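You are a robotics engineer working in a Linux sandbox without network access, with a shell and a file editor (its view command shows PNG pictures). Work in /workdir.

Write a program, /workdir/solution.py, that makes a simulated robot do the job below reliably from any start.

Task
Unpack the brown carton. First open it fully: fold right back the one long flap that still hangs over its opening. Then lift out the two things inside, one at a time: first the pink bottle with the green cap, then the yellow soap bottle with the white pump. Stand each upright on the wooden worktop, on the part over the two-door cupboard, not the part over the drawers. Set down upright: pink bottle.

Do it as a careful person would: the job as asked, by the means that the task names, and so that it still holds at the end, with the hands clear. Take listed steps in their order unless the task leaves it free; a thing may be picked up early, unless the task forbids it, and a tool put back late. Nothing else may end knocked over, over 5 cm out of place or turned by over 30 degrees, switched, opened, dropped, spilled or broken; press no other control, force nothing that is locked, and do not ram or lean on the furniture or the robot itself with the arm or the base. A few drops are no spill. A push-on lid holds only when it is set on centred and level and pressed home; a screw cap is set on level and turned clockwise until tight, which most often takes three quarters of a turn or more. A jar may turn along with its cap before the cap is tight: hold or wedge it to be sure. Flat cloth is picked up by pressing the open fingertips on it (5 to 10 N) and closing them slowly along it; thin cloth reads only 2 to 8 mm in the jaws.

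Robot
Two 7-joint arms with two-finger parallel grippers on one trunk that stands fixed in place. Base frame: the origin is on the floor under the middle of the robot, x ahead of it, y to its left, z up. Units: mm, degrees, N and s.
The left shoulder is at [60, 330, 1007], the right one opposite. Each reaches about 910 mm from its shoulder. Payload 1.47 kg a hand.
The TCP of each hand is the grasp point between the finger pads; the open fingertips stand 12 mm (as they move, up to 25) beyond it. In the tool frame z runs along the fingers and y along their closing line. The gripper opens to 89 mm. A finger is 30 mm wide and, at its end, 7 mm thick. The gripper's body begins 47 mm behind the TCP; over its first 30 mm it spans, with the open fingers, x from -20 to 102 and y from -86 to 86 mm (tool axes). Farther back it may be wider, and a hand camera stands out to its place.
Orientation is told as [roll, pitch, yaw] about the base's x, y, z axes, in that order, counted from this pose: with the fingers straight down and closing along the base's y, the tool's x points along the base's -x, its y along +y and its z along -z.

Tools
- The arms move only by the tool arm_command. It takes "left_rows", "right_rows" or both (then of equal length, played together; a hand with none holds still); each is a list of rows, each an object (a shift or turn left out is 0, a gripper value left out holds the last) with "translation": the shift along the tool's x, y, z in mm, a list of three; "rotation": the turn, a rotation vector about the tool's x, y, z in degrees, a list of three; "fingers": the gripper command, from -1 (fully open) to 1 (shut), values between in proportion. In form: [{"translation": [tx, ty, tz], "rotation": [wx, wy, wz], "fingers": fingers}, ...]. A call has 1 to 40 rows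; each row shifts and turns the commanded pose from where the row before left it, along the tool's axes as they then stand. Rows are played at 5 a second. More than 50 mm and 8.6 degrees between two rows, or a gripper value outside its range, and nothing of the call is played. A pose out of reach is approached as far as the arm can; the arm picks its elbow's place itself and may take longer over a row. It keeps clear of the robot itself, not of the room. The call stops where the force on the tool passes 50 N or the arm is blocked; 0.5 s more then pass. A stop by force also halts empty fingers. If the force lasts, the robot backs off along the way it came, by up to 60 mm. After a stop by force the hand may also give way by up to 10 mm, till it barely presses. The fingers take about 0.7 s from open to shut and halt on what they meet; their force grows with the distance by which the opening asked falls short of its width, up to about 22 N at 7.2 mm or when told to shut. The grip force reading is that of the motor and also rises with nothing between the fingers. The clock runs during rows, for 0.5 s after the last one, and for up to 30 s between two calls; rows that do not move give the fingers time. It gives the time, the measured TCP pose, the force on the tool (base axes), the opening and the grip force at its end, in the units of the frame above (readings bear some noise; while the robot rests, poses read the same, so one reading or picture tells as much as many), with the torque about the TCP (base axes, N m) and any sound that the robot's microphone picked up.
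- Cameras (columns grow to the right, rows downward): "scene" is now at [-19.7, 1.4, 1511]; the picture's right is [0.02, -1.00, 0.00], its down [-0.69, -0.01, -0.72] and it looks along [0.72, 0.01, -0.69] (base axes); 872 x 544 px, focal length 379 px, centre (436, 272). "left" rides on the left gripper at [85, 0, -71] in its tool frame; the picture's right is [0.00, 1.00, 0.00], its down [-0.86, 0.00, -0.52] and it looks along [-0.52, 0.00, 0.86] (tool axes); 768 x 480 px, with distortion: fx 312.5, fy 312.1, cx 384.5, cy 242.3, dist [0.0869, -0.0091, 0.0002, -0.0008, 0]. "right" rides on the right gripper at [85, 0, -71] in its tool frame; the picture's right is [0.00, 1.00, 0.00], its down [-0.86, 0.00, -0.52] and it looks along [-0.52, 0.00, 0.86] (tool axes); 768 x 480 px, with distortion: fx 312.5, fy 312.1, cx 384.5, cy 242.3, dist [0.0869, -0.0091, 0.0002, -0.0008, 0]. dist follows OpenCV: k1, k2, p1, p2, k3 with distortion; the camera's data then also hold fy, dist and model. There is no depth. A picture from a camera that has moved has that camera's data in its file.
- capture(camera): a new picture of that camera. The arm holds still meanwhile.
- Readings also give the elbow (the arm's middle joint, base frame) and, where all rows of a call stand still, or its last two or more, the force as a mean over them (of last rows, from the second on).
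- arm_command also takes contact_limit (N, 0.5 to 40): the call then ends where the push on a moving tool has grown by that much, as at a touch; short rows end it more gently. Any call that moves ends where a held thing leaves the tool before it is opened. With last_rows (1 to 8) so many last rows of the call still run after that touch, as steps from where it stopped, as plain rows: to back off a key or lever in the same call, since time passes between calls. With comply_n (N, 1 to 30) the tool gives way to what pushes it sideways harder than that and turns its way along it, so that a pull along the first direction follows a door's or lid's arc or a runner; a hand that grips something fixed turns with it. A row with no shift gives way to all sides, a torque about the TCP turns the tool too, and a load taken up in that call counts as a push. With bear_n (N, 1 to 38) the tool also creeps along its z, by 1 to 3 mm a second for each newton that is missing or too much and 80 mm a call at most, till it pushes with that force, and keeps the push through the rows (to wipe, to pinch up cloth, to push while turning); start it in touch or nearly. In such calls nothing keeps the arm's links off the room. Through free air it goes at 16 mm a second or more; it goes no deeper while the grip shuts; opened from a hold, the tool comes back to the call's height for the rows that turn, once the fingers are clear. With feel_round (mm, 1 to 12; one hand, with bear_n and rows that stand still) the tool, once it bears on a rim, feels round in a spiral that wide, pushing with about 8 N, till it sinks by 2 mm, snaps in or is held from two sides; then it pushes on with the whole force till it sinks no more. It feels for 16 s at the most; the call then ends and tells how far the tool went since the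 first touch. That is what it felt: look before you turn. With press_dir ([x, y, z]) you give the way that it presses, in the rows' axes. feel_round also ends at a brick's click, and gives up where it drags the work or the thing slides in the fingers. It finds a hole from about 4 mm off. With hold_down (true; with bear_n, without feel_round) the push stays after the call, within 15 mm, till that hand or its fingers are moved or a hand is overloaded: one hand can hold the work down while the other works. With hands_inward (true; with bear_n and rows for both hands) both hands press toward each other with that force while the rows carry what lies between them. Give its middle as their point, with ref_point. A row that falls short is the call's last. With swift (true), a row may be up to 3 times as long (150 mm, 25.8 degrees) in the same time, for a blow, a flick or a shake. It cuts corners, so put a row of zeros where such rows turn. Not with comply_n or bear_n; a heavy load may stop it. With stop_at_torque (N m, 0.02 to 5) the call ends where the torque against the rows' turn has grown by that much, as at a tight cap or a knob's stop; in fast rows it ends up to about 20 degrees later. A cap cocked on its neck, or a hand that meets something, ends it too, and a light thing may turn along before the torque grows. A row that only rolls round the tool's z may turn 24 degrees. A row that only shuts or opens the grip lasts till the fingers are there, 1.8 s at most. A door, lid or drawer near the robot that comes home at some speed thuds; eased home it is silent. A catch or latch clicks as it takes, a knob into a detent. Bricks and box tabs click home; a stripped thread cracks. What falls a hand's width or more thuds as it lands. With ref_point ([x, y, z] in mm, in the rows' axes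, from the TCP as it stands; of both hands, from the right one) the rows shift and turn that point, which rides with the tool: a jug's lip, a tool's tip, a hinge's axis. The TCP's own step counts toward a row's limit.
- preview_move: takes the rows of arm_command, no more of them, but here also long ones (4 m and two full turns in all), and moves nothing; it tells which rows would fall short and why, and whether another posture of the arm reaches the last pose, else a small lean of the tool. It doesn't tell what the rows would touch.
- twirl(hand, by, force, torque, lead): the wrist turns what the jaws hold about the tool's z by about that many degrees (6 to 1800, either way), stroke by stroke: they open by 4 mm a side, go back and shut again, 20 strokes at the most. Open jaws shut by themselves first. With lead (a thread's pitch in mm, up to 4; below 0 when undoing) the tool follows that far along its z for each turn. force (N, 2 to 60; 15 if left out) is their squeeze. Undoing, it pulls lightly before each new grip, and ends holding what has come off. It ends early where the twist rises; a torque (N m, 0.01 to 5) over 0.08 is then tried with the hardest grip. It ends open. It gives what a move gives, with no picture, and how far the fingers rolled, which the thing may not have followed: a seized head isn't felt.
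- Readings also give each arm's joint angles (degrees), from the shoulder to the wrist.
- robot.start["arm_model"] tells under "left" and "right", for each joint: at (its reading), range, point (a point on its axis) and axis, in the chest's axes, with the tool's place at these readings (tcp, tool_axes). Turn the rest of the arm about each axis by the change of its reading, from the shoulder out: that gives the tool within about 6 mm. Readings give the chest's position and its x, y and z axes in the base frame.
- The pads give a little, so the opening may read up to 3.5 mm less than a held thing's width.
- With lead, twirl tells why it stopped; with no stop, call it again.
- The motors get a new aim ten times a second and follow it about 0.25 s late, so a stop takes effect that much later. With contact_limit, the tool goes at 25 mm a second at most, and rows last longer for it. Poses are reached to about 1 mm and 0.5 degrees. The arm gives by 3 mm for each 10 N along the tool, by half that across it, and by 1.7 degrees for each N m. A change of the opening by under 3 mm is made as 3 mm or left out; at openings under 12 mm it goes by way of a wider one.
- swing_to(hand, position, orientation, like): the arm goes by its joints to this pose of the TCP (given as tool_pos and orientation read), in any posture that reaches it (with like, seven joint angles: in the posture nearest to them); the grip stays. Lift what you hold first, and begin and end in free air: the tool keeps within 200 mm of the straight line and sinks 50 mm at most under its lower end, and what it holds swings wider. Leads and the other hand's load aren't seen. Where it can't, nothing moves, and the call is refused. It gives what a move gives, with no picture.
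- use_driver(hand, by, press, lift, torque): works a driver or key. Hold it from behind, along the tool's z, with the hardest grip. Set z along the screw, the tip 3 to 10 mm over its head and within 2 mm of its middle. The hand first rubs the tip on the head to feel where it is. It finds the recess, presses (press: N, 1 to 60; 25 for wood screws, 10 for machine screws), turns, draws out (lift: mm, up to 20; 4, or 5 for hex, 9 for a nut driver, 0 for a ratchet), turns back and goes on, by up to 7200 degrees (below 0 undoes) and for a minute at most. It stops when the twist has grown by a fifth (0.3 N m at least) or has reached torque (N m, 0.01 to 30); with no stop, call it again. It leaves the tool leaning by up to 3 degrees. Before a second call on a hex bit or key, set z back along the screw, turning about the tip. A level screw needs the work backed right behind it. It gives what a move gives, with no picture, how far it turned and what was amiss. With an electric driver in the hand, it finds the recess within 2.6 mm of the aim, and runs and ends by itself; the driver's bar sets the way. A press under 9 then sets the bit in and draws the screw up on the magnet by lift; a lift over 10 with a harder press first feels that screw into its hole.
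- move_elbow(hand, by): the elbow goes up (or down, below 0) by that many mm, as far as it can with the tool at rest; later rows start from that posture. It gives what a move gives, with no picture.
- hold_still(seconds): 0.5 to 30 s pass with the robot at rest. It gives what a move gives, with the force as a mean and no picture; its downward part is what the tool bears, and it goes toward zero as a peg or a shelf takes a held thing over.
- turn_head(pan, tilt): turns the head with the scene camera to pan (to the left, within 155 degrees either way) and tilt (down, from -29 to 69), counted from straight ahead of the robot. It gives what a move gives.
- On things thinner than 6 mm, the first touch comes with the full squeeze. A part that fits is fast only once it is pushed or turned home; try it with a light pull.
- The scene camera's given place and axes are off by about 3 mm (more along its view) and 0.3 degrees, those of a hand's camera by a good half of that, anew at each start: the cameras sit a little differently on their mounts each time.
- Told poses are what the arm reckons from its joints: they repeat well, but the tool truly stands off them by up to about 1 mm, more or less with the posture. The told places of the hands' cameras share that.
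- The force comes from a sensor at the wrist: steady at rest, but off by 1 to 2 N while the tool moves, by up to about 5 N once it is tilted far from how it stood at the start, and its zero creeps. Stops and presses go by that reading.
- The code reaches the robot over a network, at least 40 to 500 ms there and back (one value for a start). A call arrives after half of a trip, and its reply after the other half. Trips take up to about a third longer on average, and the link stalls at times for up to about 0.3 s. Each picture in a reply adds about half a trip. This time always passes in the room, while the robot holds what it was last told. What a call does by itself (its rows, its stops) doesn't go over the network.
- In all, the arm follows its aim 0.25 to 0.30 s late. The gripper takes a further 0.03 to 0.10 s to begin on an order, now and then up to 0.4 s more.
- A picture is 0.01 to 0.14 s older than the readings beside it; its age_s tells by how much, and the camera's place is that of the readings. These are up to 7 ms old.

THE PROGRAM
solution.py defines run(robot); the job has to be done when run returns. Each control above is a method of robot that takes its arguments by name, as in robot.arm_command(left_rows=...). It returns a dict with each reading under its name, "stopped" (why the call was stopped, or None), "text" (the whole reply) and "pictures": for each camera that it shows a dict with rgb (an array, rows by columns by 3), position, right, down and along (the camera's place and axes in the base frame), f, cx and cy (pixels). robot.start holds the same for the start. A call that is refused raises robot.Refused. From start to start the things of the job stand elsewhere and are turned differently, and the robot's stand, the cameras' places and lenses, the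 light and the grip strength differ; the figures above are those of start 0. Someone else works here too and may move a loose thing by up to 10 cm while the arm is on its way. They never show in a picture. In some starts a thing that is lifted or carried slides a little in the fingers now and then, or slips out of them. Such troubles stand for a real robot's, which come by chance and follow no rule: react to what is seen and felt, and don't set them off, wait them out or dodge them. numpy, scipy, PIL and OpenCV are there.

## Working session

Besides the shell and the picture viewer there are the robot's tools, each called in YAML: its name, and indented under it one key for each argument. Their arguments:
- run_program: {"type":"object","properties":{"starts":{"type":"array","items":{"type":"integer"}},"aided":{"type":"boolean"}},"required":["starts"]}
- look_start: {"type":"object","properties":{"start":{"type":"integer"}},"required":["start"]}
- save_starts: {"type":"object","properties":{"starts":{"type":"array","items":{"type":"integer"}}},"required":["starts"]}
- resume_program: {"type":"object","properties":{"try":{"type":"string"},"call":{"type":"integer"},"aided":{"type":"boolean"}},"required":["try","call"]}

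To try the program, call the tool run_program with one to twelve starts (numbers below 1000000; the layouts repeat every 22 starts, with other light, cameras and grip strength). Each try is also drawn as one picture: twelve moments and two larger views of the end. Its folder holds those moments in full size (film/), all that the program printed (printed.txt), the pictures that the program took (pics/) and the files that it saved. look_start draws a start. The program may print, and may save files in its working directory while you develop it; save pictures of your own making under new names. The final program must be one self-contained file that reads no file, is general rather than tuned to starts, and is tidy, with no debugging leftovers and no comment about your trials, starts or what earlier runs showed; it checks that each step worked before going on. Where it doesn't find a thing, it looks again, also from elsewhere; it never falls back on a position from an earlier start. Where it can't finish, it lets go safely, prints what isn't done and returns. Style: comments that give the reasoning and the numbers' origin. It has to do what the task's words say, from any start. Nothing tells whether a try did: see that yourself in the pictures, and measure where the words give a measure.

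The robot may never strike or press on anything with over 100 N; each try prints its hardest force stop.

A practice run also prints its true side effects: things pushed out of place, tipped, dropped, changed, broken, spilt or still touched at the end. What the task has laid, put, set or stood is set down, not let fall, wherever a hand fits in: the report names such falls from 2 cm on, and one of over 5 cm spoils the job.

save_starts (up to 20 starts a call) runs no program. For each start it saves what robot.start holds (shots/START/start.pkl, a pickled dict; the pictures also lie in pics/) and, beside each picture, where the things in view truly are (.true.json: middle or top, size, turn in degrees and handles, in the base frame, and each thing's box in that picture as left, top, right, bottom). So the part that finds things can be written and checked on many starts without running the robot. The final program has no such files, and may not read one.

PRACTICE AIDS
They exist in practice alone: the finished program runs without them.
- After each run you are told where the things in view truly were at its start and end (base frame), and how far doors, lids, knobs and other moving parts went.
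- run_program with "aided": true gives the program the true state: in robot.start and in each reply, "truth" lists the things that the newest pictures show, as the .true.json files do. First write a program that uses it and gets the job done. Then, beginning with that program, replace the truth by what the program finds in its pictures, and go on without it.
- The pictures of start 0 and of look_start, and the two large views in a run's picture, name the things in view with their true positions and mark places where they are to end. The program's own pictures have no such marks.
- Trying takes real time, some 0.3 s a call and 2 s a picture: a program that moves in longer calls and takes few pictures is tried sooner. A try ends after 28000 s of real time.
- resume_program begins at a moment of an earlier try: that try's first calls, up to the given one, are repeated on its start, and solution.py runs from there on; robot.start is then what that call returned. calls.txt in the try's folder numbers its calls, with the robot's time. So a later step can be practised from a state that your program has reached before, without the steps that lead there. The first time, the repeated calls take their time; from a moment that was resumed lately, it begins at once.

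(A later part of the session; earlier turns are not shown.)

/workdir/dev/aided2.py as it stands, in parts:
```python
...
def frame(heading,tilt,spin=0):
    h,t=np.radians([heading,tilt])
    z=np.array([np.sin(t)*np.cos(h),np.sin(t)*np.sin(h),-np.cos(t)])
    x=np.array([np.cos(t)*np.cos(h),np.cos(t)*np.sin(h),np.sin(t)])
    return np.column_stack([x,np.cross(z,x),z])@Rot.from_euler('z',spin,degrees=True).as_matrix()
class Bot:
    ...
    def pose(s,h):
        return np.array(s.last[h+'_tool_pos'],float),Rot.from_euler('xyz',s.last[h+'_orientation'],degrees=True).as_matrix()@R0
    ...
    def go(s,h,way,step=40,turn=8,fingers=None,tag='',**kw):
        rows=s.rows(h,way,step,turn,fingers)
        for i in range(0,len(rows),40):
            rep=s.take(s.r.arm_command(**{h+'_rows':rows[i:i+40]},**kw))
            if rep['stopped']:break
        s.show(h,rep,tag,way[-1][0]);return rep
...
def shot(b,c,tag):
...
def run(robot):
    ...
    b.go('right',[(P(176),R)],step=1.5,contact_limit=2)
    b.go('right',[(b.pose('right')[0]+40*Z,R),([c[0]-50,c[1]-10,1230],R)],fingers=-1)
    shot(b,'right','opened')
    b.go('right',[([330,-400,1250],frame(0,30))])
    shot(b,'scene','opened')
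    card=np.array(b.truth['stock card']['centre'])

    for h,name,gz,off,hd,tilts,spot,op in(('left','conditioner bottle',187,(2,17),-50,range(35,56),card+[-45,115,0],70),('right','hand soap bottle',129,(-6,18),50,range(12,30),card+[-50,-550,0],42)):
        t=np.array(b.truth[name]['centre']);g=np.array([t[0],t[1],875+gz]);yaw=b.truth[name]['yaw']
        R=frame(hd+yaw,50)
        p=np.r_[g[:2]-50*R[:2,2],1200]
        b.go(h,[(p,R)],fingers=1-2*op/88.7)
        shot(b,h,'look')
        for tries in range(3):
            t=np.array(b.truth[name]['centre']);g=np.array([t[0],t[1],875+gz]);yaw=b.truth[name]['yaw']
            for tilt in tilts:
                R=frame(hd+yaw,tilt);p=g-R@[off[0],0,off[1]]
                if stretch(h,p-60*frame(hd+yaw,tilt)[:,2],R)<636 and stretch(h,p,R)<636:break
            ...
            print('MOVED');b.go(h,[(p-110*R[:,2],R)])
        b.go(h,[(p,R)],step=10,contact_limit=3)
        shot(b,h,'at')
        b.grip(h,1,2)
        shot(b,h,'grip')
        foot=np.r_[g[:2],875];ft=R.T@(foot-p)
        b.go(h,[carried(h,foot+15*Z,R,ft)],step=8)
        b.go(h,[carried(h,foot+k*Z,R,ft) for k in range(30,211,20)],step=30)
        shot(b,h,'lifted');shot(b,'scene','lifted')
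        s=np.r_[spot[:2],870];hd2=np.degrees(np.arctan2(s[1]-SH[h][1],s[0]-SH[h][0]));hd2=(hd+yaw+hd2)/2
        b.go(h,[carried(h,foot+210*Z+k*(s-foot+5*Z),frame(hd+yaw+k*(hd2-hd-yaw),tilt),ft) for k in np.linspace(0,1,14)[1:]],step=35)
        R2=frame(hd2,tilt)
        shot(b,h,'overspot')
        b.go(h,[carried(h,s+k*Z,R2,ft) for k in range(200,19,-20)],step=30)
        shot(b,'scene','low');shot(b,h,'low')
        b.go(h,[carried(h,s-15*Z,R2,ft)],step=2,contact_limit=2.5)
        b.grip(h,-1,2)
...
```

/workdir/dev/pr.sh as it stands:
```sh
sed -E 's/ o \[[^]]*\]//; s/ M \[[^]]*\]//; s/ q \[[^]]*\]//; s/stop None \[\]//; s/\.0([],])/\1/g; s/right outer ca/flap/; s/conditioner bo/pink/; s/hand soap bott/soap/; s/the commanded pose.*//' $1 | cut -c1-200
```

run_program:
  starts: [21,18,9,11]
  aided: true

```text
start 21: the program ran to its end; ended at 110 s after 63 calls; force stops 0; side effects: none; picture: runs/006_start21/film.png
truly, at the start (base frame, mm): right outer carton flap middle [805.0, -50.0, 1076.0], turned to 35.0 degrees (shut 0.0, open 170.0); conditioner bottle middle [759.0, 0.0, 972.0], turned 0.0 degrees; hand soap bottle middle [759.0, -100.0, 945.0], turned 0.0 degrees; left outer carton flap middle [645.0, -50.0, 1060.0], turned to 170.0 degrees (shut 0.0, open 170.0)
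truly, at the end (base frame, mm): right outer carton flap middle [873.0, -50.0, 1060.0], turned to 170.0 degrees (shut 0.0, open 170.0); conditioner bottle middle [584.0, 345.0, 967.0], turned 26.0 degrees; supply cupboard worktop top [798.0, 50.0, 870.0], turned -90.0 degrees; hand soap bottle middle [579.0, -322.0, 940.0], turned -25.0 degrees; conditioner bottle flip lid middle [584.0, 344.0, 1070.0], turned to -0.0 degrees (shut 0.0, open 150.0); soap pump middle [573.0, -324.0, 1028.0], slid to -0.0 (shut 0.0, open 13.0)
truly, parts that move: right outer carton flap turns from 0 (shut) to 170 (open) degrees: 35 at the start, 35 to 170 on the way, 170 at the end; left outer carton flap turns from 0 (shut) to 170 (open) degrees: 170 at the start, 170 to 170 on the way, 170 at the end; conditioner bottle flip lid turns from 0 (shut) to 150 (open) degrees: -0 at the start, -0 to -0 on the way, -0 at the end; soap pump slides from 0 (shut) to 13 (open) mm: -0 at the start, -0 to -0 on the way, -0 at the end; front inner carton flap turns from 0 (shut) to 170 (open) degrees: 170 at the start, 170 to 170 on the way, 170 at the end; rear inner carton flap turns from 0 (shut) to 170 (open) degrees: 170 at the start, 170 to 170 on the way, 170 at the end; spray bottle trigger turns from 0 (shut) to 20 (open) degrees: -0 at the start, -0 to -0 on the way, -0 at the end; print key slides from 0 (shut) to 2 (open) mm: -0 at the start, -0 to -0 on the way, -0 at the end

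start 18: the program ran to its end; ended at 104 s after 63 calls; force stops 0; side effects: none; picture: runs/006_start18/film.png
truly, at the start (base frame, mm): right outer carton flap middle [776.0, -101.0, 1076.0], turned to 35.0 degrees (shut 0.0, open 170.0); conditioner bottle middle [730.0, -51.0, 972.0], turned 0.0 degrees; supply cupboard worktop top [798.0, 50.0, 870.0], turned -90.0 degrees; hand soap bottle middle [730.0, -151.0, 945.0], turned 0.0 degrees; left outer carton flap middle [616.0, -101.0, 1060.0], turned to 170.0 degrees (shut 0.0, open 170.0); soap pump middle [724.0, -155.0, 1033.0], slid to -0.0 (shut 0.0, open 13.0); conditioner bottle flip lid middle [730.0, -51.0, 1075.0], turned to -0.0 degrees (shut 0.0, open 150.0); front inner carton flap middle [730.0, -252.0, 1056.0], turned to 170.0 degrees (shut 0.0, open 170.0)
truly, at the end (base frame, mm): right outer carton flap middle [844.0, -101.0, 1060.0], turned to 170.0 degrees (shut 0.0, open 170.0); conditioner bottle middle [583.0, 345.0, 967.0], turned 27.0 degrees; supply cupboard worktop top [798.0, 50.0, 870.0], turned -90.0 degrees; hand soap bottle middle [579.0, -320.0, 940.0], turned -24.0 degrees; conditioner bottle flip lid middle [583.0, 345.0, 1070.0], turned to -0.0 degrees (shut 0.0, open 150.0); soap pump middle [572.0, -322.0, 1028.0], slid to -0.0 (shut 0.0, open 13.0)
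truly, parts that move: right outer carton flap turns from 0 (shut) to 170 (open) degrees: 35 at the start, 35 to 170 on the way, 170 at the end; left outer carton flap turns from 0 (shut) to 170 (open) degrees: 170 at the start, 170 to 170 on the way, 170 at the end; soap pump slides from 0 (shut) to 13 (open) mm: -0 at the start, -0 to -0 on the way, -0 at the end; conditioner bottle flip lid turns from 0 (shut) to 150 (open) degrees: -0 at the start, -0 to -0 on the way, -0 at the end; front inner carton flap turns from 0 (shut) to 170 (open) degrees: 170 at the start, 170 to 170 on the way, 170 at the end; rear inner carton flap turns from 0 (shut) to 170 (open) degrees: 170 at the start, 170 to 170 on the way, 170 at the end; spray bottle trigger turns from 0 (shut) to 20 (open) degrees: -0 at the start, -0 to -0 on the way, -0 at the end; print key slides from 0 (shut) to 2 (open) mm: -0 at the start, -0 to -0 on the way, -0 at the end

start 9: the program ran to its end; ended at 103 s after 63 calls; force stops 0; side effects: none; picture: runs/006_start9/film.png
truly, at the start (base frame, mm): right outer carton flap middle [776.0, 29.0, 1076.0], turned to 35.0 degrees (shut 0.0, open 170.0); conditioner bottle middle [730.0, 79.0, 972.0], turned 0.0 degrees; hand soap bottle middle [730.0, -21.0, 945.0], turned 0.0 degrees; left outer carton flap middle [616.0, 29.0, 1060.0], turned to 170.0 degrees (shut 0.0, open 170.0); front inner carton flap middle [730.0, -122.0, 1056.0], turned to 170.0 degrees (shut 0.0, open 170.0); soap pump middle [724.0, -25.0, 1033.0], slid to -0.0 (shut 0.0, open 13.0); conditioner bottle flip lid middle [730.0, 79.0, 1075.0], turned to -0.0 degrees (shut 0.0, open 150.0)
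truly, at the end (base frame, mm): right outer carton flap middle [844.0, 29.0, 1060.0], turned to 170.0 degrees (shut 0.0, open 170.0); conditioner bottle middle [727.0, 77.0, 972.0], turned 6.0 degrees; hand soap bottle middle [579.0, -321.0, 940.0], turned -24.0 degrees; soap pump middle [572.0, -322.0, 1028.0], slid to -0.0 (shut 0.0, open 13.0)
truly, parts that move: right outer carton flap turns from 0 (shut) to 170 (open) degrees: 35 at the start, 35 to 170 on the way, 170 at the end; left outer carton flap turns from 0 (shut) to 170 (open) degrees: 170 at the start, 170 to 170 on the way, 170 at the end; front inner carton flap turns from 0 (shut) to 170 (open) degrees: 170 at the start, 170 to 170 on the way, 170 at the end; soap pump slides from 0 (shut) to 13 (open) mm: -0 at the start, -0 to -0 on the way, -0 at the end; conditioner bottle flip lid turns from 0 (shut) to 150 (open) degrees: -0 at the start, -0 to -0 on the way, -0 at the end; rear inner carton flap turns from 0 (shut) to 170 (open) degrees: 170 at the start, 170 to 170 on the way, 170 at the end; spray bottle trigger turns from 0 (shut) to 20 (open) degrees: -0 at the start, -0 to -0 on the way, -0 at the end; print key slides from 0 (shut) to 2 (open) mm: -0 at the start, -0 to -0 on the way, -0 at the end

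start 11: the program ran to its end; ended at 92 s after 63 calls; force stops 0; side effects: none; picture: runs/006_start11/film.png
truly, at the start (base frame, mm): right outer carton flap middle [648.0, -100.0, 1076.0], turned to 35.0 degrees (shut 0.0, open 170.0); conditioner bottle middle [602.0, -50.0, 972.0], turned 0.0 degrees; hand soap bottle middle [602.0, -150.0, 945.0], turned 0.0 degrees; left outer carton flap middle [488.0, -100.0, 1060.0], turned to 170.0 degrees (shut 0.0, open 170.0); front inner carton flap middle [602.0, -251.0, 1056.0], turned to 170.0 degrees (shut 0.0, open 170.0); soap pump middle [596.0, -154.0, 1033.0], slid to -0.0 (shut 0.0, open 13.0); rear inner carton flap middle [602.0, 51.0, 1056.0], turned to 170.0 degrees (shut 0.0, open 170.0); conditioner bottle flip lid middle [602.0, -50.0, 1075.0], turned to -0.0 degrees (shut 0.0, open 150.0); printed carton middle [602.0, -100.0, 961.0], turned 0.0 degrees
truly, at the end (base frame, mm): right outer carton flap middle [716.0, -100.0, 1060.0], turned to 170.0 degrees (shut 0.0, open 170.0); conditioner bottle middle [584.0, 295.0, 967.0], turned 23.0 degrees; supply cupboard worktop top [798.0, 0.0, 870.0], turned -90.0 degrees; hand soap bottle middle [578.0, -370.0, 940.0], turned -27.0 degrees; conditioner bottle flip lid middle [584.0, 295.0, 1070.0], turned to -0.0 degrees (shut 0.0, open 150.0); soap pump middle [571.0, -371.0, 1028.0], slid to -0.0 (shut 0.0, open 13.0); front inner carton flap middle [602.0, -251.0, 1056.0], turned to 170.0 degrees (shut 0.0, open 170.0); left outer carton flap middle [488.0, -100.0, 1060.0], turned to 170.0 degrees (shut 0.0, open 170.0)
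truly, parts that move: right outer carton flap turns from 0 (shut) to 170 (open) degrees: 35 at the start, 35 to 170 on the way, 170 at the end; left outer carton flap turns from 0 (shut) to 170 (open) degrees: 170 at the start, 170 to 170 on the way, 170 at the end; front inner carton flap turns from 0 (shut) to 170 (open) degrees: 170 at the start, 170 to 170 on the way, 170 at the end; soap pump slides from 0 (shut) to 13 (open) mm: -0 at the start, -0 to -0 on the way, -0 at the end; rear inner carton flap turns from 0 (shut) to 170 (open) degrees: 170 at the start, 170 to 170 on the way, 170 at the end; conditioner bottle flip lid turns from 0 (shut) to 150 (open) degrees: -0 at the start, -0 to -0 on the way, -0 at the end; spray bottle trigger turns from 0 (shut) to 20 (open) degrees: -0 at the start, -0 to -0 on the way, -0 at the end; print key slides from 0 (shut) to 2 (open) mm: -0 at the start, -0 to -0 on the way, -0 at the end
```

```bash
cd /workdir; bash dev/pr.sh runs/006_start9/log.txt | sed -n 13,36p; echo; bash dev/pr.sh runs/006_start21/log.txt | sed -n 5,70p
```

```text
 left t 36.7 p [705.7, 108.4, 1199.5] err [ 0.3  0.1 -0.5] F [-0.3, -0.4, -0.1] op 69.9 0.1 
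tilt 35 570.4771354302732
 left t 39.1 p [699.8, 113.4, 1124.3] err [-0.8 -0.7  0.4] F [-0.2, -0.2, 0.3] op 69.9 0.0 
 left t 42.7 p [722.9, 88.2, 1074.8] err [0.2 0.5 0. ] F [-0.4, -0.4, 0] op 69.9 0.1 
grip left t 44.6 p [723, 88.5, 1074.9] err None F [-0.2, -0.1, 0.2] op 40.5 27.9 
 left t 46.1 p [722.8, 87.8, 1091.9] err [0.1 0.1 2.1] F [-0.3, -0.3, 0.9] op 40.8 15.1 
 left t 47.8 p [723.1, 87.8, 1169.8] err [  26.4   -9.6 -117.2] F [-0.2, -0.3, 0.1] op 0.0 22.2 stop stopped in row 5 (left hand): the held thing left the tool; 
    * lifted pinkttle ([727, 77, 972], 6, 0)
    * lifted pinkttle flip lid ([727, 77, 1075], -0, None)
 left t 52.4 p [574.7, 350.1, 1283.8] err [ 0.1  0.4 -1. ] F [0.1, -0.2, -0.1] op 0.0 22.4 
 left t 55.5 p [575.3, 350, 1090.2] err [0.7 0.3 0.4] F [0, -0.2, 0.3] op 0.0 22.4 
 left t 60.6 p [574.6, 350.6, 1054.2] err [-0.   0.9 -0.6] F [-0.3, 0, -0.2] op 0.0 22.2 
grip left t 62.4 p [574.5, 350.6, 1054.6] err None F [-0.1, -0.3, 0.1] op 88.8 0.0 
 left t 65.4 p [532.1, 369, 1159.8] err [-0.5 -0.4 -0.3] F [0, -0.3, 0] op 88.8 0.1 
 left t 67.8 p [329.7, 399.4, 1249.2] err [-0.3 -0.6 -0.8] F [0.2, 0, 0.2] op 88.8 0.1 
 right t 72.4 p [705.7, -51.3, 1201.2] err [ 0.3 -1.   1.2] F [-1.8, -1.3, -1.1] op 42.1 0.1 
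tilt 21 626.7953343502551
 right t 74.5 p [715.1, -37.3, 1078.9] err [-0.5  0.8 -0.1] F [-0.7, -0.3, -0.7] op 42.1 0.1 
 right t 78.8 p [730.6, -21.2, 1022] err [ 1.1  0.5 -1. ] F [-0.9, -0.1, 0] op 42.1 0.1 
grip right t 80.5 p [730.5, -21.1, 1022.4] err None F [-1.4, -0.1, 0.3] op 30.8 28.2 
    * grip soap pump ([725, -26, 1033], -0, None)
    * grip pinkttle flip lid ([727, 76, 1075], -0, None)
 right t 82.2 p [726.7, -22.7, 1038.2] err [-0.4  0.  -0.4] F [-0.9, -0.2, -3.5] op 30.8 28.1 
 right t 85.2 p [691.4, -38.8, 1239.1] err [-1.  -0.1  1.1] F [-1.4, -0.8, -3.9] op 30.8 27.6 

 right t 15.6 p [707.3, -59.5, 1231.3] err [-1.2  0.5  1.3] F [-0.3, 0.4, 0.5] op 88.8 0.1 
 right t 18.6 p [666.2, -80.3, 1114.1] err [ 0.9  0.4 -0.6] F [-0.4, 0.4, 0.8] op 0.0 16.0 
 right t 21.5 p [749.5, -61.1, 1074.1] err [ 0.3 -0.  -0.5] F [-0.2, 0.4, 0.4] op 0.0 16.5 
 right t 26.0 p [870.4, -55.5, 1099.2] err [-0.2 -0.3 -0. ] F [-0.4, 0.4, 0.2] op 0.0 16.1 
 right t 28.6 p [873.1, -55.4, 1090.8] err [-0.9 -0.2  5.6] F [-0.4, 0.2, 1.3] op 0.0 16.4 stop stopped in row 8 (right hand): the force on the tool changed by as much as was asked; 
 right t 31.4 p [708.3, -59.9, 1229] err [-0.2  0.1 -1. ] F [-0.3, 0.4, 0.6] op 88.8 0.1 
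    * opened flaprton flap ([873, -50, 1060], 170, None)
 right t 36.2 p [330.1, -399.6, 1250.8] err [0.1 0.4 0.8] F [-0.9, 0.2, 0.6] op 88.8 0.1 
 left t 40.3 p [735.1, 29.4, 1201] err [0.7 0.1 1. ] F [0.2, -0.1, 0.9] op 70.1 0.1 
tilt 35 616.8974641339335
 left t 42.1 p [729.3, 36.5, 1123.2] err [-0.3  1.4 -0.7] F [0.1, -0.6, 0] op 70.1 0.1 
 left t 45.8 p [752.2, 8.3, 1074.5] err [ 0.5 -0.4 -0.3] F [-0.1, -0.2, 0.1] op 70.1 0.1 
grip left t 48.0 p [752.2, 8.6, 1074.8] err None F [-0.1, -0.5, 0.4] op 40.3 19.9 
 left t 50.0 p [751.4, 8, 1088.7] err [-0.3 -0.7 -1.1] F [0.6, 0, -2.5] op 40.3 20.4 
 left t 53.3 p [707.4, 29.4, 1286.1] err [-0.9  0.2  0.1] F [0.9, -0.1, -3.1] op 40.3 19.8 
    * lifted pinkttle ([737, 10, 1189], 1, 14)
    * lifted pinkttle flip lid ([714, 21, 1289], -0, None)
    * lifted pinkttle flip lid ([714, 21, 1288], -0, None)
 left t 57.9 p [575.3, 350.1, 1286.7] err [0.7 0.4 1.9] F [0.7, -0.4, -2.7] op 40.3 20.2 
    * overspot pinkttle ([585, 346, 1184], 26, 0)
    * overspot pinkttle flip lid ([586, 345, 1286], 0, None)
 left t 61.3 p [573.8, 349.6, 1088.7] err [-0.8 -0.1 -1.1] F [0.4, -0.4, -3.2] op 40.3 19.5 
    * low pinkttle ([582, 346, 986], 26, 1)
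    * low pinkttle flip lid ([584, 345, 1089], 0, None)
 left t 65.5 p [575.2, 349.8, 1070.2] err [ 0.6  0.1 15.4] F [0.9, 0.2, -2.1] op 40.3 20.4 stop stopped in row 12 (left hand): the force on the tool changed by as much as was asked; 
grip left t 67.3 p [574.3, 349.9, 1069.9] err None F [0.6, -0.4, 0] op 88.8 0.1 
 left t 69.5 p [532.1, 368.5, 1176] err [-0.3 -0.2  0.6] F [0.7, 0.1, 0] op 88.8 0.0 
    * placed pinkttle ([584, 345, 967], 26, 0)
    * placed pinkttle flip lid ([584, 344, 1070], -0, None)
 left t 72.2 p [330.6, 400.5, 1249] err [ 0.6  0.5 -1. ] F [0.6, -0.5, 0.1] op 88.8 0.0 
 right t 76.2 p [734.8, -130.1, 1201.4] err [ 0.4 -0.8  1.4] F [1.2, -0.1, 0.9] op 42.5 0.1 
tilt 22 626.232952085068
 right t 79.2 p [742.3, -117.9, 1077.5] err [-1.5  0.2 -1.1] F [0.5, -0.1, -0.2] op 42.5 0.1 
 right t 82.9 p [757.9, -100.5, 1022.2] err [-0.3  0.4 -0.7] F [0.7, 0.4, -0.1] op 42.5 0.0 
grip right t 84.8 p [757.9, -100.9, 1022.3] err None F [0, 0.1, -0.3] op 30.7 20.1 
    * grip soap pump ([754, -104, 1033], -0, None)
 right t 86.6 p [758.1, -100.5, 1037.4] err [-0.1  0.4 -0.5] F [0.4, 0.1, -3.4] op 30.7 19.8 
 right t 89.5 p [719.2, -114.2, 1238.3] err [-0.3 -0.6  0.3] F [0.4, -0.1, -4.1] op 30.7 19.5 
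    * lifted soaple ([741, -107, 1164], -1, 16)
    * lifted soap pump ([712, -118, 1247], -0, None)
 right t 93.9 p [578.9, -319.9, 1231.7] err [-0.   0.6 -1.2] F [0, 0.1, -3.5] op 30.7 19.9 
    * overspot soaple ([580, -320, 1155], -24, 0)
    * overspot soap pump ([574, -321, 1243], -0, None)
 right t 97.3 p [578.6, -321.3, 1039.3] err [-0.3 -0.8  1.4] F [-0.1, 0.1, -3.5] op 30.7 19.7 
    * low soaple ([579, -321, 962], -25, 1)
    * low soap pump ([573, -322, 1050], -0, None)
 right t 101.8 p [578.5, -321, 1017.6] err [-0.4 -0.5 14.7] F [-0.2, 0.2, -2.3] op 30.7 20.3 stop stopped in row 14 (right hand): the force on the tool changed by as much as was asked; 
grip right t 103.4 p [578.3, -320.7, 1017.9] err None F [-0.3, 0.1, 0] op 88.8 0.1 
 right t 106.5 p [552.2, -334.2, 1131.2] err [ 0.9 -0.6 -0.9] F [0, 0.2, -0.1] op 88.8 0.0 
    * placed soaple ([579, -322, 940], -25, 0)
    * placed soap pump ([573, -324, 1028], -0, None)
 right t 109.4 p [329, -399.8, 1249.7] err [-1.   0.2 -0.3] F [-1, 0.4, 0.6] op 88.8 0.1 
```

```bash
cd /workdir; python3 - <<'E'
s=open('/workdir/dev/aided2.py').read()
a=s.index("        t=np.array(b.truth[name]['centre']);g=np.array([t[0],t[1],875+gz]);yaw=b.truth[name]['yaw']\n        R=frame(hd+yaw,50)")
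e=s.index("        shot(b,h,'lifted')")
body=''.join('    '+l+'\n' for l in s[a:e].splitlines())
s=s[:a]+"        for attempt in range(3):\n"+body+"            if b.last[h+'_opening']>10:break\n            print('SLIPPED');b.go(h,[(b.pose(h)[0]-50*R[:,2],R)],fingers=-1);shot(b,h,'slipped')\n"+s[e:]
open('/workdir/solution.py','w').write(s);open('/workdir/dev/aided3.py','w').write(s)
E
```

```text
(no output)
```

run_program:
  starts: [1,2,3,4,5,6,7,8,10,12]
  aided: true

```text
start 1: the program ran to its end; ended at 90 s after 63 calls; force stops 0; side effects: none; picture: runs/007_start1/film.png
truly, at the start (base frame, mm): right outer carton flap middle [733.0, -50.0, 1076.0], turned to 35.0 degrees (shut 0.0, open 170.0); conditioner bottle middle [687.0, 0.0, 972.0], turned 0.0 degrees; hand soap bottle middle [687.0, -100.0, 945.0], turned 0.0 degrees; left outer carton flap middle [573.0, -50.0, 1060.0], turned to 170.0 degrees (shut 0.0, open 170.0); rear inner carton flap middle [687.0, 101.0, 1056.0], turned to 170.0 degrees (shut 0.0, open 170.0); conditioner bottle flip lid middle [687.0, 0.0, 1075.0], turned to -0.0 degrees (shut 0.0, open 150.0); soap pump middle [681.0, -104.0, 1033.0], slid to -0.0 (shut 0.0, open 13.0)
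truly, at the end (base frame, mm): right outer carton flap middle [801.0, -50.0, 1060.0], turned to 170.0 degrees (shut 0.0, open 170.0); conditioner bottle middle [583.0, 345.0, 967.0], turned 26.0 degrees; supply cupboard worktop top [798.0, 50.0, 870.0], turned -90.0 degrees; hand soap bottle middle [579.0, -321.0, 940.0], turned -24.0 degrees; conditioner bottle flip lid middle [583.0, 344.0, 1070.0], turned to -0.0 degrees (shut 0.0, open 150.0); soap pump middle [572.0, -322.0, 1028.0], slid to -0.0 (shut 0.0, open 13.0)
truly, parts that move: right outer carton flap turns from 0 (shut) to 170 (open) degrees: 35 at the start, 35 to 170 on the way, 170 at the end; left outer carton flap turns from 0 (shut) to 170 (open) degrees: 170 at the start, 170 to 170 on the way, 170 at the end; rear inner carton flap turns from 0 (shut) to 170 (open) degrees: 170 at the start, 170 to 170 on the way, 170 at the end; conditioner bottle flip lid turns from 0 (shut) to 150 (open) degrees: -0 at the start, -0 to -0 on the way, -0 at the end; soap pump slides from 0 (shut) to 13 (open) mm: -0 at the start, -0 to -0 on the way, -0 at the end; front inner carton flap turns from 0 (shut) to 170 (open) degrees: 170 at the start, 170 to 170 on the way, 170 at the end; spray bottle trigger turns from 0 (shut) to 20 (open) degrees: -0 at the start, -0 to -0 on the way, -0 at the end; print key slides from 0 (shut) to 2 (open) mm: -0 at the start, -0 to -0 on the way, -0 at the end

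start 2: the program ran to its end; ended at 125 s after 75 calls; force stops 0; side effects: none; picture: runs/007_start2/film.png
truly, at the start (base frame, mm): right outer carton flap middle [713.0, -100.0, 1076.0], turned to 35.0 degrees (shut 0.0, open 170.0); conditioner bottle middle [667.0, -50.0, 972.0], turned 0.0 degrees; hand soap bottle middle [667.0, -150.0, 945.0], turned 0.0 degrees; left outer carton flap middle [553.0, -100.0, 1060.0], turned to 170.0 degrees (shut 0.0, open 170.0); front inner carton flap middle [667.0, -251.0, 1056.0], turned to 170.0 degrees (shut 0.0, open 170.0); rear inner carton flap middle [667.0, 51.0, 1056.0], turned to 170.0 degrees (shut 0.0, open 170.0); conditioner bottle flip lid middle [667.0, -50.0, 1075.0], turned to -0.0 degrees (shut 0.0, open 150.0); soap pump middle [661.0, -154.0, 1033.0], slid to -0.0 (shut 0.0, open 13.0)
truly, at the end (base frame, mm): right outer carton flap middle [781.0, -100.0, 1060.0], turned to 170.0 degrees (shut 0.0, open 170.0); conditioner bottle middle [579.0, 299.0, 967.0], turned 19.0 degrees; supply cupboard worktop top [798.0, 0.0, 870.0], turned -90.0 degrees; hand soap bottle middle [577.0, -372.0, 940.0], turned -23.0 degrees; conditioner bottle flip lid middle [580.0, 298.0, 1070.0], turned to -0.0 degrees (shut 0.0, open 150.0); soap pump middle [570.0, -373.0, 1028.0], slid to -0.0 (shut 0.0, open 13.0); front inner carton flap middle [667.0, -251.0, 1056.0], turned to 170.0 degrees (shut 0.0, open 170.0); left outer carton flap middle [553.0, -100.0, 1060.0], turned to 170.0 degrees (shut 0.0, open 170.0)
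truly, parts that move: right outer carton flap turns from 0 (shut) to 170 (open) degrees: 35 at the start, 35 to 170 on the way, 170 at the end; left outer carton flap turns from 0 (shut) to 170 (open) degrees: 170 at the start, 170 to 170 on the way, 170 at the end; front inner carton flap turns from 0 (shut) to 170 (open) degrees: 170 at the start, 170 to 170 on the way, 170 at the end; rear inner carton flap turns from 0 (shut) to 170 (open) degrees: 170 at the start, 170 to 170 on the way, 170 at the end; conditioner bottle flip lid turns from 0 (shut) to 150 (open) degrees: -0 at the start, -0 to 0.2 on the way, -0 at the end; soap pump slides from 0 (shut) to 13 (open) mm: -0 at the start, -0 to -0 on the way, -0 at the end; spray bottle trigger turns from 0 (shut) to 20 (open) degrees: -0 at the start, -0 to -0 on the way, -0 at the end; print key slides from 0 (shut) to 2 (open) mm: -0 at the start, -0 to -0 on the way, -0 at the end

start 3: the program ran to its end; ended at 93 s after 63 calls; force stops 0; side effects: none; picture: runs/007_start3/film.png
truly, at the start (base frame, mm): right outer carton flap middle [747.0, -50.0, 1076.0], turned to 35.0 degrees (shut 0.0, open 170.0); conditioner bottle middle [701.0, 0.0, 972.0], turned 0.0 degrees; hand soap bottle middle [701.0, -100.0, 945.0], turned 0.0 degrees; left outer carton flap middle [587.0, -50.0, 1060.0], turned to 170.0 degrees (shut 0.0, open 170.0)
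truly, at the end (base frame, mm): right outer carton flap middle [815.0, -50.0, 1060.0], turned to 170.0 degrees (shut 0.0, open 170.0); conditioner bottle middle [634.0, 345.0, 967.0], turned 26.0 degrees; supply cupboard worktop top [848.0, 50.0, 870.0], turned -90.0 degrees; hand soap bottle middle [628.0, -321.0, 940.0], turned -25.0 degrees; conditioner bottle flip lid middle [634.0, 345.0, 1070.0], turned to -0.0 degrees (shut 0.0, open 150.0); soap pump middle [621.0, -323.0, 1028.0], slid to -0.0 (shut 0.0, open 13.0)
truly, parts that move: right outer carton flap turns from 0 (shut) to 170 (open) degrees: 35 at the start, 35 to 170 on the way, 170 at the end; left outer carton flap turns from 0 (shut) to 170 (open) degrees: 170 at the start, 170 to 170 on the way, 170 at the end; conditioner bottle flip lid turns from 0 (shut) to 150 (open) degrees: -0 at the start, -0 to -0 on the way, -0 at the end; soap pump slides from 0 (shut) to 13 (open) mm: -0 at the start, -0 to -0 on the way, -0 at the end; front inner carton flap turns from 0 (shut) to 170 (open) degrees: 170 at the start, 170 to 170 on the way, 170 at the end; rear inner carton flap turns from 0 (shut) to 170 (open) degrees: 170 at the start, 170 to 170 on the way, 170 at the end; spray bottle trigger turns from 0 (shut) to 20 (open) degrees: -0 at the start, -0 to -0 on the way, -0 at the end; print key slides from 0 (shut) to 2 (open) mm: -0 at the start, -0 to -0 on the way, -0 at the end

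start 4: the program ran to its end; ended at 100 s after 63 calls; force stops 0; side effects: none; picture: runs/007_start4/film.png
truly, at the start (base frame, mm): right outer carton flap middle [706.0, -50.0, 1076.0], turned to 35.0 degrees (shut 0.0, open 170.0); conditioner bottle middle [660.0, 0.0, 972.0], turned 0.0 degrees; hand soap bottle middle [660.0, -100.0, 945.0], turned 0.0 degrees; left outer carton flap middle [546.0, -50.0, 1060.0], turned to 170.0 degrees (shut 0.0, open 170.0); front inner carton flap middle [660.0, -201.0, 1056.0], turned to 170.0 degrees (shut 0.0, open 170.0); rear inner carton flap middle [660.0, 101.0, 1056.0], turned to 170.0 degrees (shut 0.0, open 170.0); soap pump middle [654.0, -104.0, 1033.0], slid to -0.0 (shut 0.0, open 13.0); conditioner bottle flip lid middle [660.0, 0.0, 1075.0], turned to -0.0 degrees (shut 0.0, open 150.0); printed carton middle [660.0, -50.0, 961.0], turned 0.0 degrees
truly, at the end (base frame, mm): right outer carton flap middle [774.0, -50.0, 1060.0], turned to 170.0 degrees (shut 0.0, open 170.0); conditioner bottle middle [585.0, 346.0, 967.0], turned 26.0 degrees; supply cupboard worktop top [798.0, 50.0, 870.0], turned -90.0 degrees; hand soap bottle middle [577.0, -317.0, 940.0], turned -22.0 degrees; conditioner bottle flip lid middle [585.0, 345.0, 1070.0], turned to -0.0 degrees (shut 0.0, open 150.0); soap pump middle [571.0, -319.0, 1028.0], slid to -0.0 (shut 0.0, open 13.0); front inner carton flap middle [660.0, -201.0, 1056.0], turned to 170.0 degrees (shut 0.0, open 170.0)
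truly, parts that move: right outer carton flap turns from 0 (shut) to 170 (open) degrees: 35 at the start, 35 to 170 on the way, 170 at the end; left outer carton flap turns from 0 (shut) to 170 (open) degrees: 170 at the start, 170 to 170 on the way, 170 at the end; front inner carton flap turns from 0 (shut) to 170 (open) degrees: 170 at the start, 170 to 170 on the way, 170 at the end; rear inner carton flap turns from 0 (shut) to 170 (open) degrees: 170 at the start, 170 to 170 on the way, 170 at the end; soap pump slides from 0 (shut) to 13 (open) mm: -0 at the start, -0 to -0 on the way, -0 at the end; conditioner bottle flip lid turns from 0 (shut) to 150 (open) degrees: -0 at the start, -0 to -0 on the way, -0 at the end; spray bottle trigger turns from 0 (shut) to 20 (open) degrees: -0 at the start, -0 to -0 on the way, -0 at the end; print key slides from 0 (shut) to 2 (open) mm: -0 at the start, -0 to -0 on the way, -0 at the end

start 5: the program ran to its end; ended at 89 s after 63 calls; force stops 0; side effects: none; picture: runs/007_start5/film.png
truly, at the start (base frame, mm): right outer carton flap middle [664.0, -50.0, 1076.0], turned to 35.0 degrees (shut 0.0, open 170.0); conditioner bottle middle [618.0, 0.0, 972.0], turned 0.0 degrees; hand soap bottle middle [618.0, -100.0, 945.0], turned 0.0 degrees; left outer carton flap middle [504.0, -50.0, 1060.0], turned to 170.0 degrees (shut 0.0, open 170.0); rear inner carton flap middle [618.0, 101.0, 1056.0], turned to 170.0 degrees (shut 0.0, open 170.0); conditioner bottle flip lid middle [618.0, 0.0, 1075.0], turned to -0.0 degrees (shut 0.0, open 150.0); front inner carton flap middle [618.0, -201.0, 1056.0], turned to 170.0 degrees (shut 0.0, open 170.0); soap pump middle [612.0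, -104.0, 1033.0], slid to -0.0 (shut 0.0, open 13.0); printed carton middle [618.0, -50.0, 961.0], turned 0.0 degrees
truly, at the end (base frame, mm): right outer carton flap middle [732.0, -50.0, 1060.0], turned to 170.0 degrees (shut 0.0, open 170.0); conditioner bottle middle [586.0, 346.0, 967.0], turned 26.0 degrees; supply cupboard worktop top [798.0, 50.0, 870.0], turned -90.0 degrees; hand soap bottle middle [579.0, -319.0, 940.0], turned -25.0 degrees; conditioner bottle flip lid middle [586.0, 345.0, 1070.0], turned to -0.0 degrees (shut 0.0, open 150.0); soap pump middle [572.0, -321.0, 1028.0], slid to -0.0 (shut 0.0, open 13.0); front inner carton flap middle [618.0, -201.0, 1056.0], turned to 170.0 degrees (shut 0.0, open 170.0); left outer carton flap middle [504.0, -50.0, 1060.0], turned to 170.0 degrees (shut 0.0, open 170.0)
truly, parts that move: right outer carton flap turns from 0 (shut) to 170 (open) degrees: 35 at the start, 35 to 170 on the way, 170 at the end; left outer carton flap turns from 0 (shut) to 170 (open) degrees: 170 at the start, 170 to 170 on the way, 170 at the end; rear inner carton flap turns from 0 (shut) to 170 (open) degrees: 170 at the start, 170 to 170 on the way, 170 at the end; conditioner bottle flip lid turns from 0 (shut) to 150 (open) degrees: -0 at the start, -0 to -0 on the way, -0 at the end; front inner carton flap turns from 0 (shut) to 170 (open) degrees: 170 at the start, 170 to 170 on the way, 170 at the end; soap pump slides from 0 (shut) to 13 (open) mm: -0 at the start, -0 to -0 on the way, -0 at the end; spray bottle trigger turns from 0 (shut) to 20 (open) degrees: -0 at the start, -0 to -0 on the way, -0 at the end; print key slides from 0 (shut) to 2 (open) mm: -0 at the start, -0 to -0 on the way,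 -0 at the end

start 6: the program ran to its end; ended at 85 s after 63 calls; force stops 0; side effects: none; picture: runs/007_start6/film.png
truly, at the start (base frame, mm): right outer carton flap middle [649.0, -50.0, 1076.0], turned to 35.0 degrees (shut 0.0, open 170.0); conditioner bottle middle [603.0, 0.0, 972.0], turned 0.0 degrees; hand soap bottle middle [603.0, -100.0, 945.0], turned 0.0 degrees; left outer carton flap middle [489.0, -50.0, 1060.0], turned to 170.0 degrees (shut 0.0, open 170.0); rear inner carton flap middle [603.0, 101.0, 1056.0], turned to 170.0 degrees (shut 0.0, open 170.0); front inner carton flap middle [603.0, -201.0, 1056.0], turned to 170.0 degrees (shut 0.0, open 170.0); soap pump middle [597.0, -104.0, 1033.0], slid to -0.0 (shut 0.0, open 13.0); conditioner bottle flip lid middle [603.0, 0.0, 1075.0], turned to -0.0 degrees (shut 0.0, open 150.0); printed carton middle [603.0, -50.0, 961.0], turned 0.0 degrees
truly, at the end (base frame, mm): right outer carton flap middle [717.0, -50.0, 1060.0], turned to 170.0 degrees (shut 0.0, open 170.0); conditioner bottle middle [586.0, 346.0, 967.0], turned 26.0 degrees; supply cupboard worktop top [798.0, 50.0, 870.0], turned -90.0 degrees; hand soap bottle middle [579.0, -320.0, 940.0], turned -21.0 degrees; conditioner bottle flip lid middle [586.0, 345.0, 1070.0], turned to -0.0 degrees (shut 0.0, open 150.0); soap pump middle [572.0, -322.0, 1028.0], slid to -0.0 (shut 0.0, open 13.0); front inner carton flap middle [603.0, -201.0, 1056.0], turned to 170.0 degrees (shut 0.0, open 170.0); left outer carton flap middle [489.0, -50.0, 1060.0], turned to 170.0 degrees (shut 0.0, open 170.0); rear inner carton flap middle [603.0, 101.0, 1056.0], turned to 170.0 degrees (shut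 0.0, open 170.0)
truly, parts that move: right outer carton flap turns from 0 (shut) to 170 (open) degrees: 35 at the start, 35 to 170 on the way, 170 at the end; left outer carton flap turns from 0 (shut) to 170 (open) degrees: 170 at the start, 170 to 170 on the way, 170 at the end; rear inner carton flap turns from 0 (shut) to 170 (open) degrees: 170 at the start, 170 to 170 on the way, 170 at the end; front inner carton flap turns from 0 (shut) to 170 (open) degrees: 170 at the start, 170 to 170 on the way, 170 at the end; soap pump slides from 0 (shut) to 13 (open) mm: -0 at the start, -0 to -0 on the way, -0 at the end; conditioner bottle flip lid turns from 0 (shut) to 150 (open) degrees: -0 at the start, -0 to 0.1 on the way, -0 at the end; spray bottle trigger turns from 0 (shut) to 20 (open) degrees: -0 at the start, -0 to -0 on the way, -0 at the end; print key slides from 0 (shut) to 2 (open) mm: -0 at the start, -0 to -0 on the way, -0 at the end

start 7: the program ran to its end; ended at 104 s after 75 calls; force stops 0; side effects: none; picture: runs/007_start7/film.png
truly, at the start (base frame, mm): right outer carton flap middle [732.0, 0.0, 1076.0], turned to 35.0 degrees (shut 0.0, open 170.0); conditioner bottle middle [686.0, 50.0, 972.0], turned 0.0 degrees; hand soap bottle middle [686.0, -50.0, 945.0], turned 0.0 degrees; left outer carton flap middle [572.0, 0.0, 1060.0], turned to 170.0 degrees (shut 0.0, open 170.0); front inner carton flap middle [686.0, -151.0, 1056.0], turned to 170.0 degrees (shut 0.0, open 170.0); rear inner carton flap middle [686.0, 151.0, 1056.0], turned to 170.0 degrees (shut 0.0, open 170.0); soap pump middle [680.0, -54.0, 1033.0], slid to -0.0 (shut 0.0, open 13.0); conditioner bottle flip lid middle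 [686.0, 50.0, 1075.0], turned to -0.0 degrees (shut 0.0, open 150.0)
truly, at the end (base frame, mm): right outer carton flap middle [800.0, 0.0, 1060.0], turned to 170.0 degrees (shut 0.0, open 170.0); conditioner bottle middle [585.0, 393.0, 967.0], turned 31.0 degrees; supply cupboard worktop top [798.0, 100.0, 870.0], turned -90.0 degrees; hand soap bottle middle [575.0, -274.0, 940.0], turned -16.0 degrees; conditioner bottle flip lid middle [585.0, 393.0, 1070.0], turned to -0.0 degrees (shut 0.0, open 150.0); soap pump middle [569.0, -276.0, 1028.0], slid to -0.0 (shut 0.0, open 13.0)
truly, parts that move: right outer carton flap turns from 0 (shut) to 170 (open) degrees: 35 at the start, 35 to 170 on the way, 170 at the end; left outer carton flap turns from 0 (shut) to 170 (open) degrees: 170 at the start, 170 to 170 on the way, 170 at the end; front inner carton flap turns from 0 (shut) to 170 (open) degrees: 170 at the start, 170 to 170 on the way, 170 at the end; rear inner carton flap turns from 0 (shut) to 170 (open) degrees: 170 at the start, 170 to 170 on the way, 170 at the end; soap pump slides from 0 (shut) to 13 (open) mm: -0 at the start, -0 to -0 on the way, -0 at the end; conditioner bottle flip lid turns from 0 (shut) to 150 (open) degrees: -0 at the start, -0 to -0 on the way, -0 at the end; spray bottle trigger turns from 0 (shut) to 20 (open) degrees: -0 at the start, -0 to -0 on the way, -0 at the end; print key slides from 0 (shut) to 2 (open) mm: -0 at the start, -0 to -0 on the way, -0 at the end

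start 8: the program ran to its end; ended at 94 s after 63 calls; force stops 0; side effects: none; picture: runs/007_start8/film.png
truly, at the start (base frame, mm): right outer carton flap middle [776.0, 21.0, 1076.0], turned to 35.0 degrees (shut 0.0, open 170.0); conditioner bottle middle [730.0, 71.0, 972.0], turned 0.0 degrees; hand soap bottle middle [730.0, -29.0, 945.0], turned 0.0 degrees; left outer carton flap middle [616.0, 21.0, 1060.0], turned to 170.0 degrees (shut 0.0, open 170.0); front inner carton flap middle [730.0, -130.0, 1056.0], turned to 170.0 degrees (shut 0.0, open 170.0); soap pump middle [724.0, -33.0, 1033.0], slid to -0.0 (shut 0.0, open 13.0); rear inner carton flap middle [730.0, 172.0, 1056.0], turned to 170.0 degrees (shut 0.0, open 170.0); conditioner bottle flip lid middle [730.0, 71.0, 1075.0], turned to -0.0 degrees (shut 0.0, open 150.0)
truly, at the end (base frame, mm): right outer carton flap middle [844.0, 21.0, 1060.0], turned to 170.0 degrees (shut 0.0, open 170.0); conditioner bottle middle [583.0, 346.0, 967.0], turned 26.0 degrees; hand soap bottle middle [580.0, -320.0, 940.0], turned -24.0 degrees; conditioner bottle flip lid middle [583.0, 346.0, 1070.0], turned to -0.0 degrees (shut 0.0, open 150.0); soap pump middle [574.0, -321.0, 1028.0], slid to -0.0 (shut 0.0, open 13.0)
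truly, parts that move: right outer carton flap turns from 0 (shut) to 170 (open) degrees: 35 at the start, 35 to 170 on the way, 170 at the end; left outer carton flap turns from 0 (shut) to 170 (open) degrees: 170 at the start, 170 to 170 on the way, 170 at the end; front inner carton flap turns from 0 (shut) to 170 (open) degrees: 170 at the start, 170 to 170 on the way, 170 at the end; soap pump slides from 0 (shut) to 13 (open) mm: -0 at the start, -0 to -0 on the way, -0 at the end; rear inner carton flap turns from 0 (shut) to 170 (open) degrees: 170 at the start, 170 to 170 on the way, 170 at the end; conditioner bottle flip lid turns from 0 (shut) to 150 (open) degrees: -0 at the start, -0 to 0.1 on the way, -0 at the end; spray bottle trigger turns from 0 (shut) to 20 (open) degrees: -0 at the start, -0 to -0 on the way, -0 at the end; print key slides from 0 (shut) to 2 (open) mm: -0 at the start, -0 to -0 on the way, -0 at the end

start 10: the program ran to its end; ended at 91 s after 63 calls; force stops 0; side effects: none; picture: runs/007_start10/film.png
truly, at the start (base frame, mm): right outer carton flap middle [650.0, -50.0, 1076.0], turned to 35.0 degrees (shut 0.0, open 170.0); conditioner bottle middle [604.0, 0.0, 972.0], turned 0.0 degrees; hand soap bottle middle [604.0, -100.0, 945.0], turned 0.0 degrees; left outer carton flap middle [490.0, -50.0, 1060.0], turned to 170.0 degrees (shut 0.0, open 170.0); front inner carton flap middle [604.0, -201.0, 1056.0], turned to 170.0 degrees (shut 0.0, open 170.0); soap pump middle [598.0, -104.0, 1033.0], slid to -0.0 (shut 0.0, open 13.0); conditioner bottle flip lid middle [604.0, 0.0, 1075.0], turned to -0.0 degrees (shut 0.0, open 150.0); rear inner carton flap middle [604.0, 101.0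, 1056.0], turned to 170.0 degrees (shut 0.0, open 170.0); printed carton middle [604.0, -50.0, 961.0], turned 0.0 degrees
truly, at the end (base frame, mm): right outer carton flap middle [718.0, -50.0, 1060.0], turned to 170.0 degrees (shut 0.0, open 170.0); conditioner bottle middle [583.0, 345.0, 967.0], turned 37.0 degrees; supply cupboard worktop top [798.0, 50.0, 870.0], turned -90.0 degrees; hand soap bottle middle [580.0, -321.0, 940.0], turned -25.0 degrees; conditioner bottle flip lid middle [584.0, 344.0, 1070.0], turned to -0.0 degrees (shut 0.0, open 150.0); soap pump middle [574.0, -322.0, 1028.0], slid to -0.0 (shut 0.0, open 13.0); front inner carton flap middle [604.0, -201.0, 1056.0], turned to 170.0 degrees (shut 0.0, open 170.0); left outer carton flap middle [490.0, -50.0, 1060.0], turned to 170.0 degrees (shut 0.0, open 170.0); rear inner carton flap middle [604.0, 101.0, 1056.0], turned to 170.0 degrees (shut 0.0, open 170.0)
truly, parts that move: right outer carton flap turns from 0 (shut) to 170 (open) degrees: 35 at the start, 35 to 170 on the way, 170 at the end; left outer carton flap turns from 0 (shut) to 170 (open) degrees: 170 at the start, 170 to 170 on the way, 170 at the end; front inner carton flap turns from 0 (shut) to 170 (open) degrees: 170 at the start, 170 to 170 on the way, 170 at the end; soap pump slides from 0 (shut) to 13 (open) mm: -0 at the start, -0 to -0 on the way, -0 at the end; conditioner bottle flip lid turns from 0 (shut) to 150 (open) degrees: -0 at the start, -0 to -0 on the way, -0 at the end; rear inner carton flap turns from 0 (shut) to 170 (open) degrees: 170 at the start, 170 to 170 on the way, 170 at the end; spray bottle trigger turns from 0 (shut) to 20 (open) degrees: -0 at the start, -0 to -0 on the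 way, -0 at the end; print key slides from 0 (shut) to 2 (open) mm: -0 at the start, -0 to -0 on the way, -0 at the end

start 12: the program ran to its end; ended at 96 s after 63 calls; force stops 0; side effects: none; picture: runs/007_start12/film.png
truly, at the start (base frame, mm): right outer carton flap middle [776.0, -81.0, 1076.0], turned to 35.0 degrees (shut 0.0, open 170.0); conditioner bottle middle [730.0, -31.0, 972.0], turned 0.0 degrees; supply cupboard worktop top [798.0, 50.0, 870.0], turned -90.0 degrees; hand soap bottle middle [730.0, -131.0, 945.0], turned 0.0 degrees; left outer carton flap middle [616.0, -81.0, 1060.0], turned to 170.0 degrees (shut 0.0, open 170.0); front inner carton flap middle [730.0, -232.0, 1056.0], turned to 170.0 degrees (shut 0.0, open 170.0); soap pump middle [724.0, -135.0, 1033.0], slid to -0.0 (shut 0.0, open 13.0); conditioner bottle flip lid middle [730.0, -31.0, 1075.0], turned to -0.0 degrees (shut 0.0, open 150.0)
truly, at the end (base frame, mm): right outer carton flap middle [844.0, -81.0, 1060.0], turned to 170.0 degrees (shut 0.0, open 170.0); conditioner bottle middle [582.0, 345.0, 967.0], turned 25.0 degrees; supply cupboard worktop top [798.0, 50.0, 870.0], turned -90.0 degrees; hand soap bottle middle [579.0, -322.0, 940.0], turned -25.0 degrees; conditioner bottle flip lid middle [582.0, 345.0, 1070.0], turned to -0.0 degrees (shut 0.0, open 150.0); soap pump middle [572.0, -323.0, 1028.0], slid to -0.0 (shut 0.0, open 13.0)
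truly, parts that move: right outer carton flap turns from 0 (shut) to 170 (open) degrees: 35 at the start, 35 to 170 on the way, 170 at the end; left outer carton flap turns from 0 (shut) to 170 (open) degrees: 170 at the start, 170 to 170 on the way, 170 at the end; front inner carton flap turns from 0 (shut) to 170 (open) degrees: 170 at the start, 170 to 170 on the way, 170 at the end; soap pump slides from 0 (shut) to 13 (open) mm: -0 at the start, -0 to -0 on the way, -0 at the end; conditioner bottle flip lid turns from 0 (shut) to 150 (open) degrees: -0 at the start, -0 to -0 on the way, -0 at the end; rear inner carton flap turns from 0 (shut) to 170 (open) degrees: 170 at the start, 170 to 170 on the way, 170 at the end; spray bottle trigger turns from 0 (shut) to 20 (open) degrees: -0 at the start, -0 to -0 on the way, -0 at the end; print key slides from 0 (shut) to 2 (open) mm: -0 at the start, -0 to -0 on the way, -0 at the end
```

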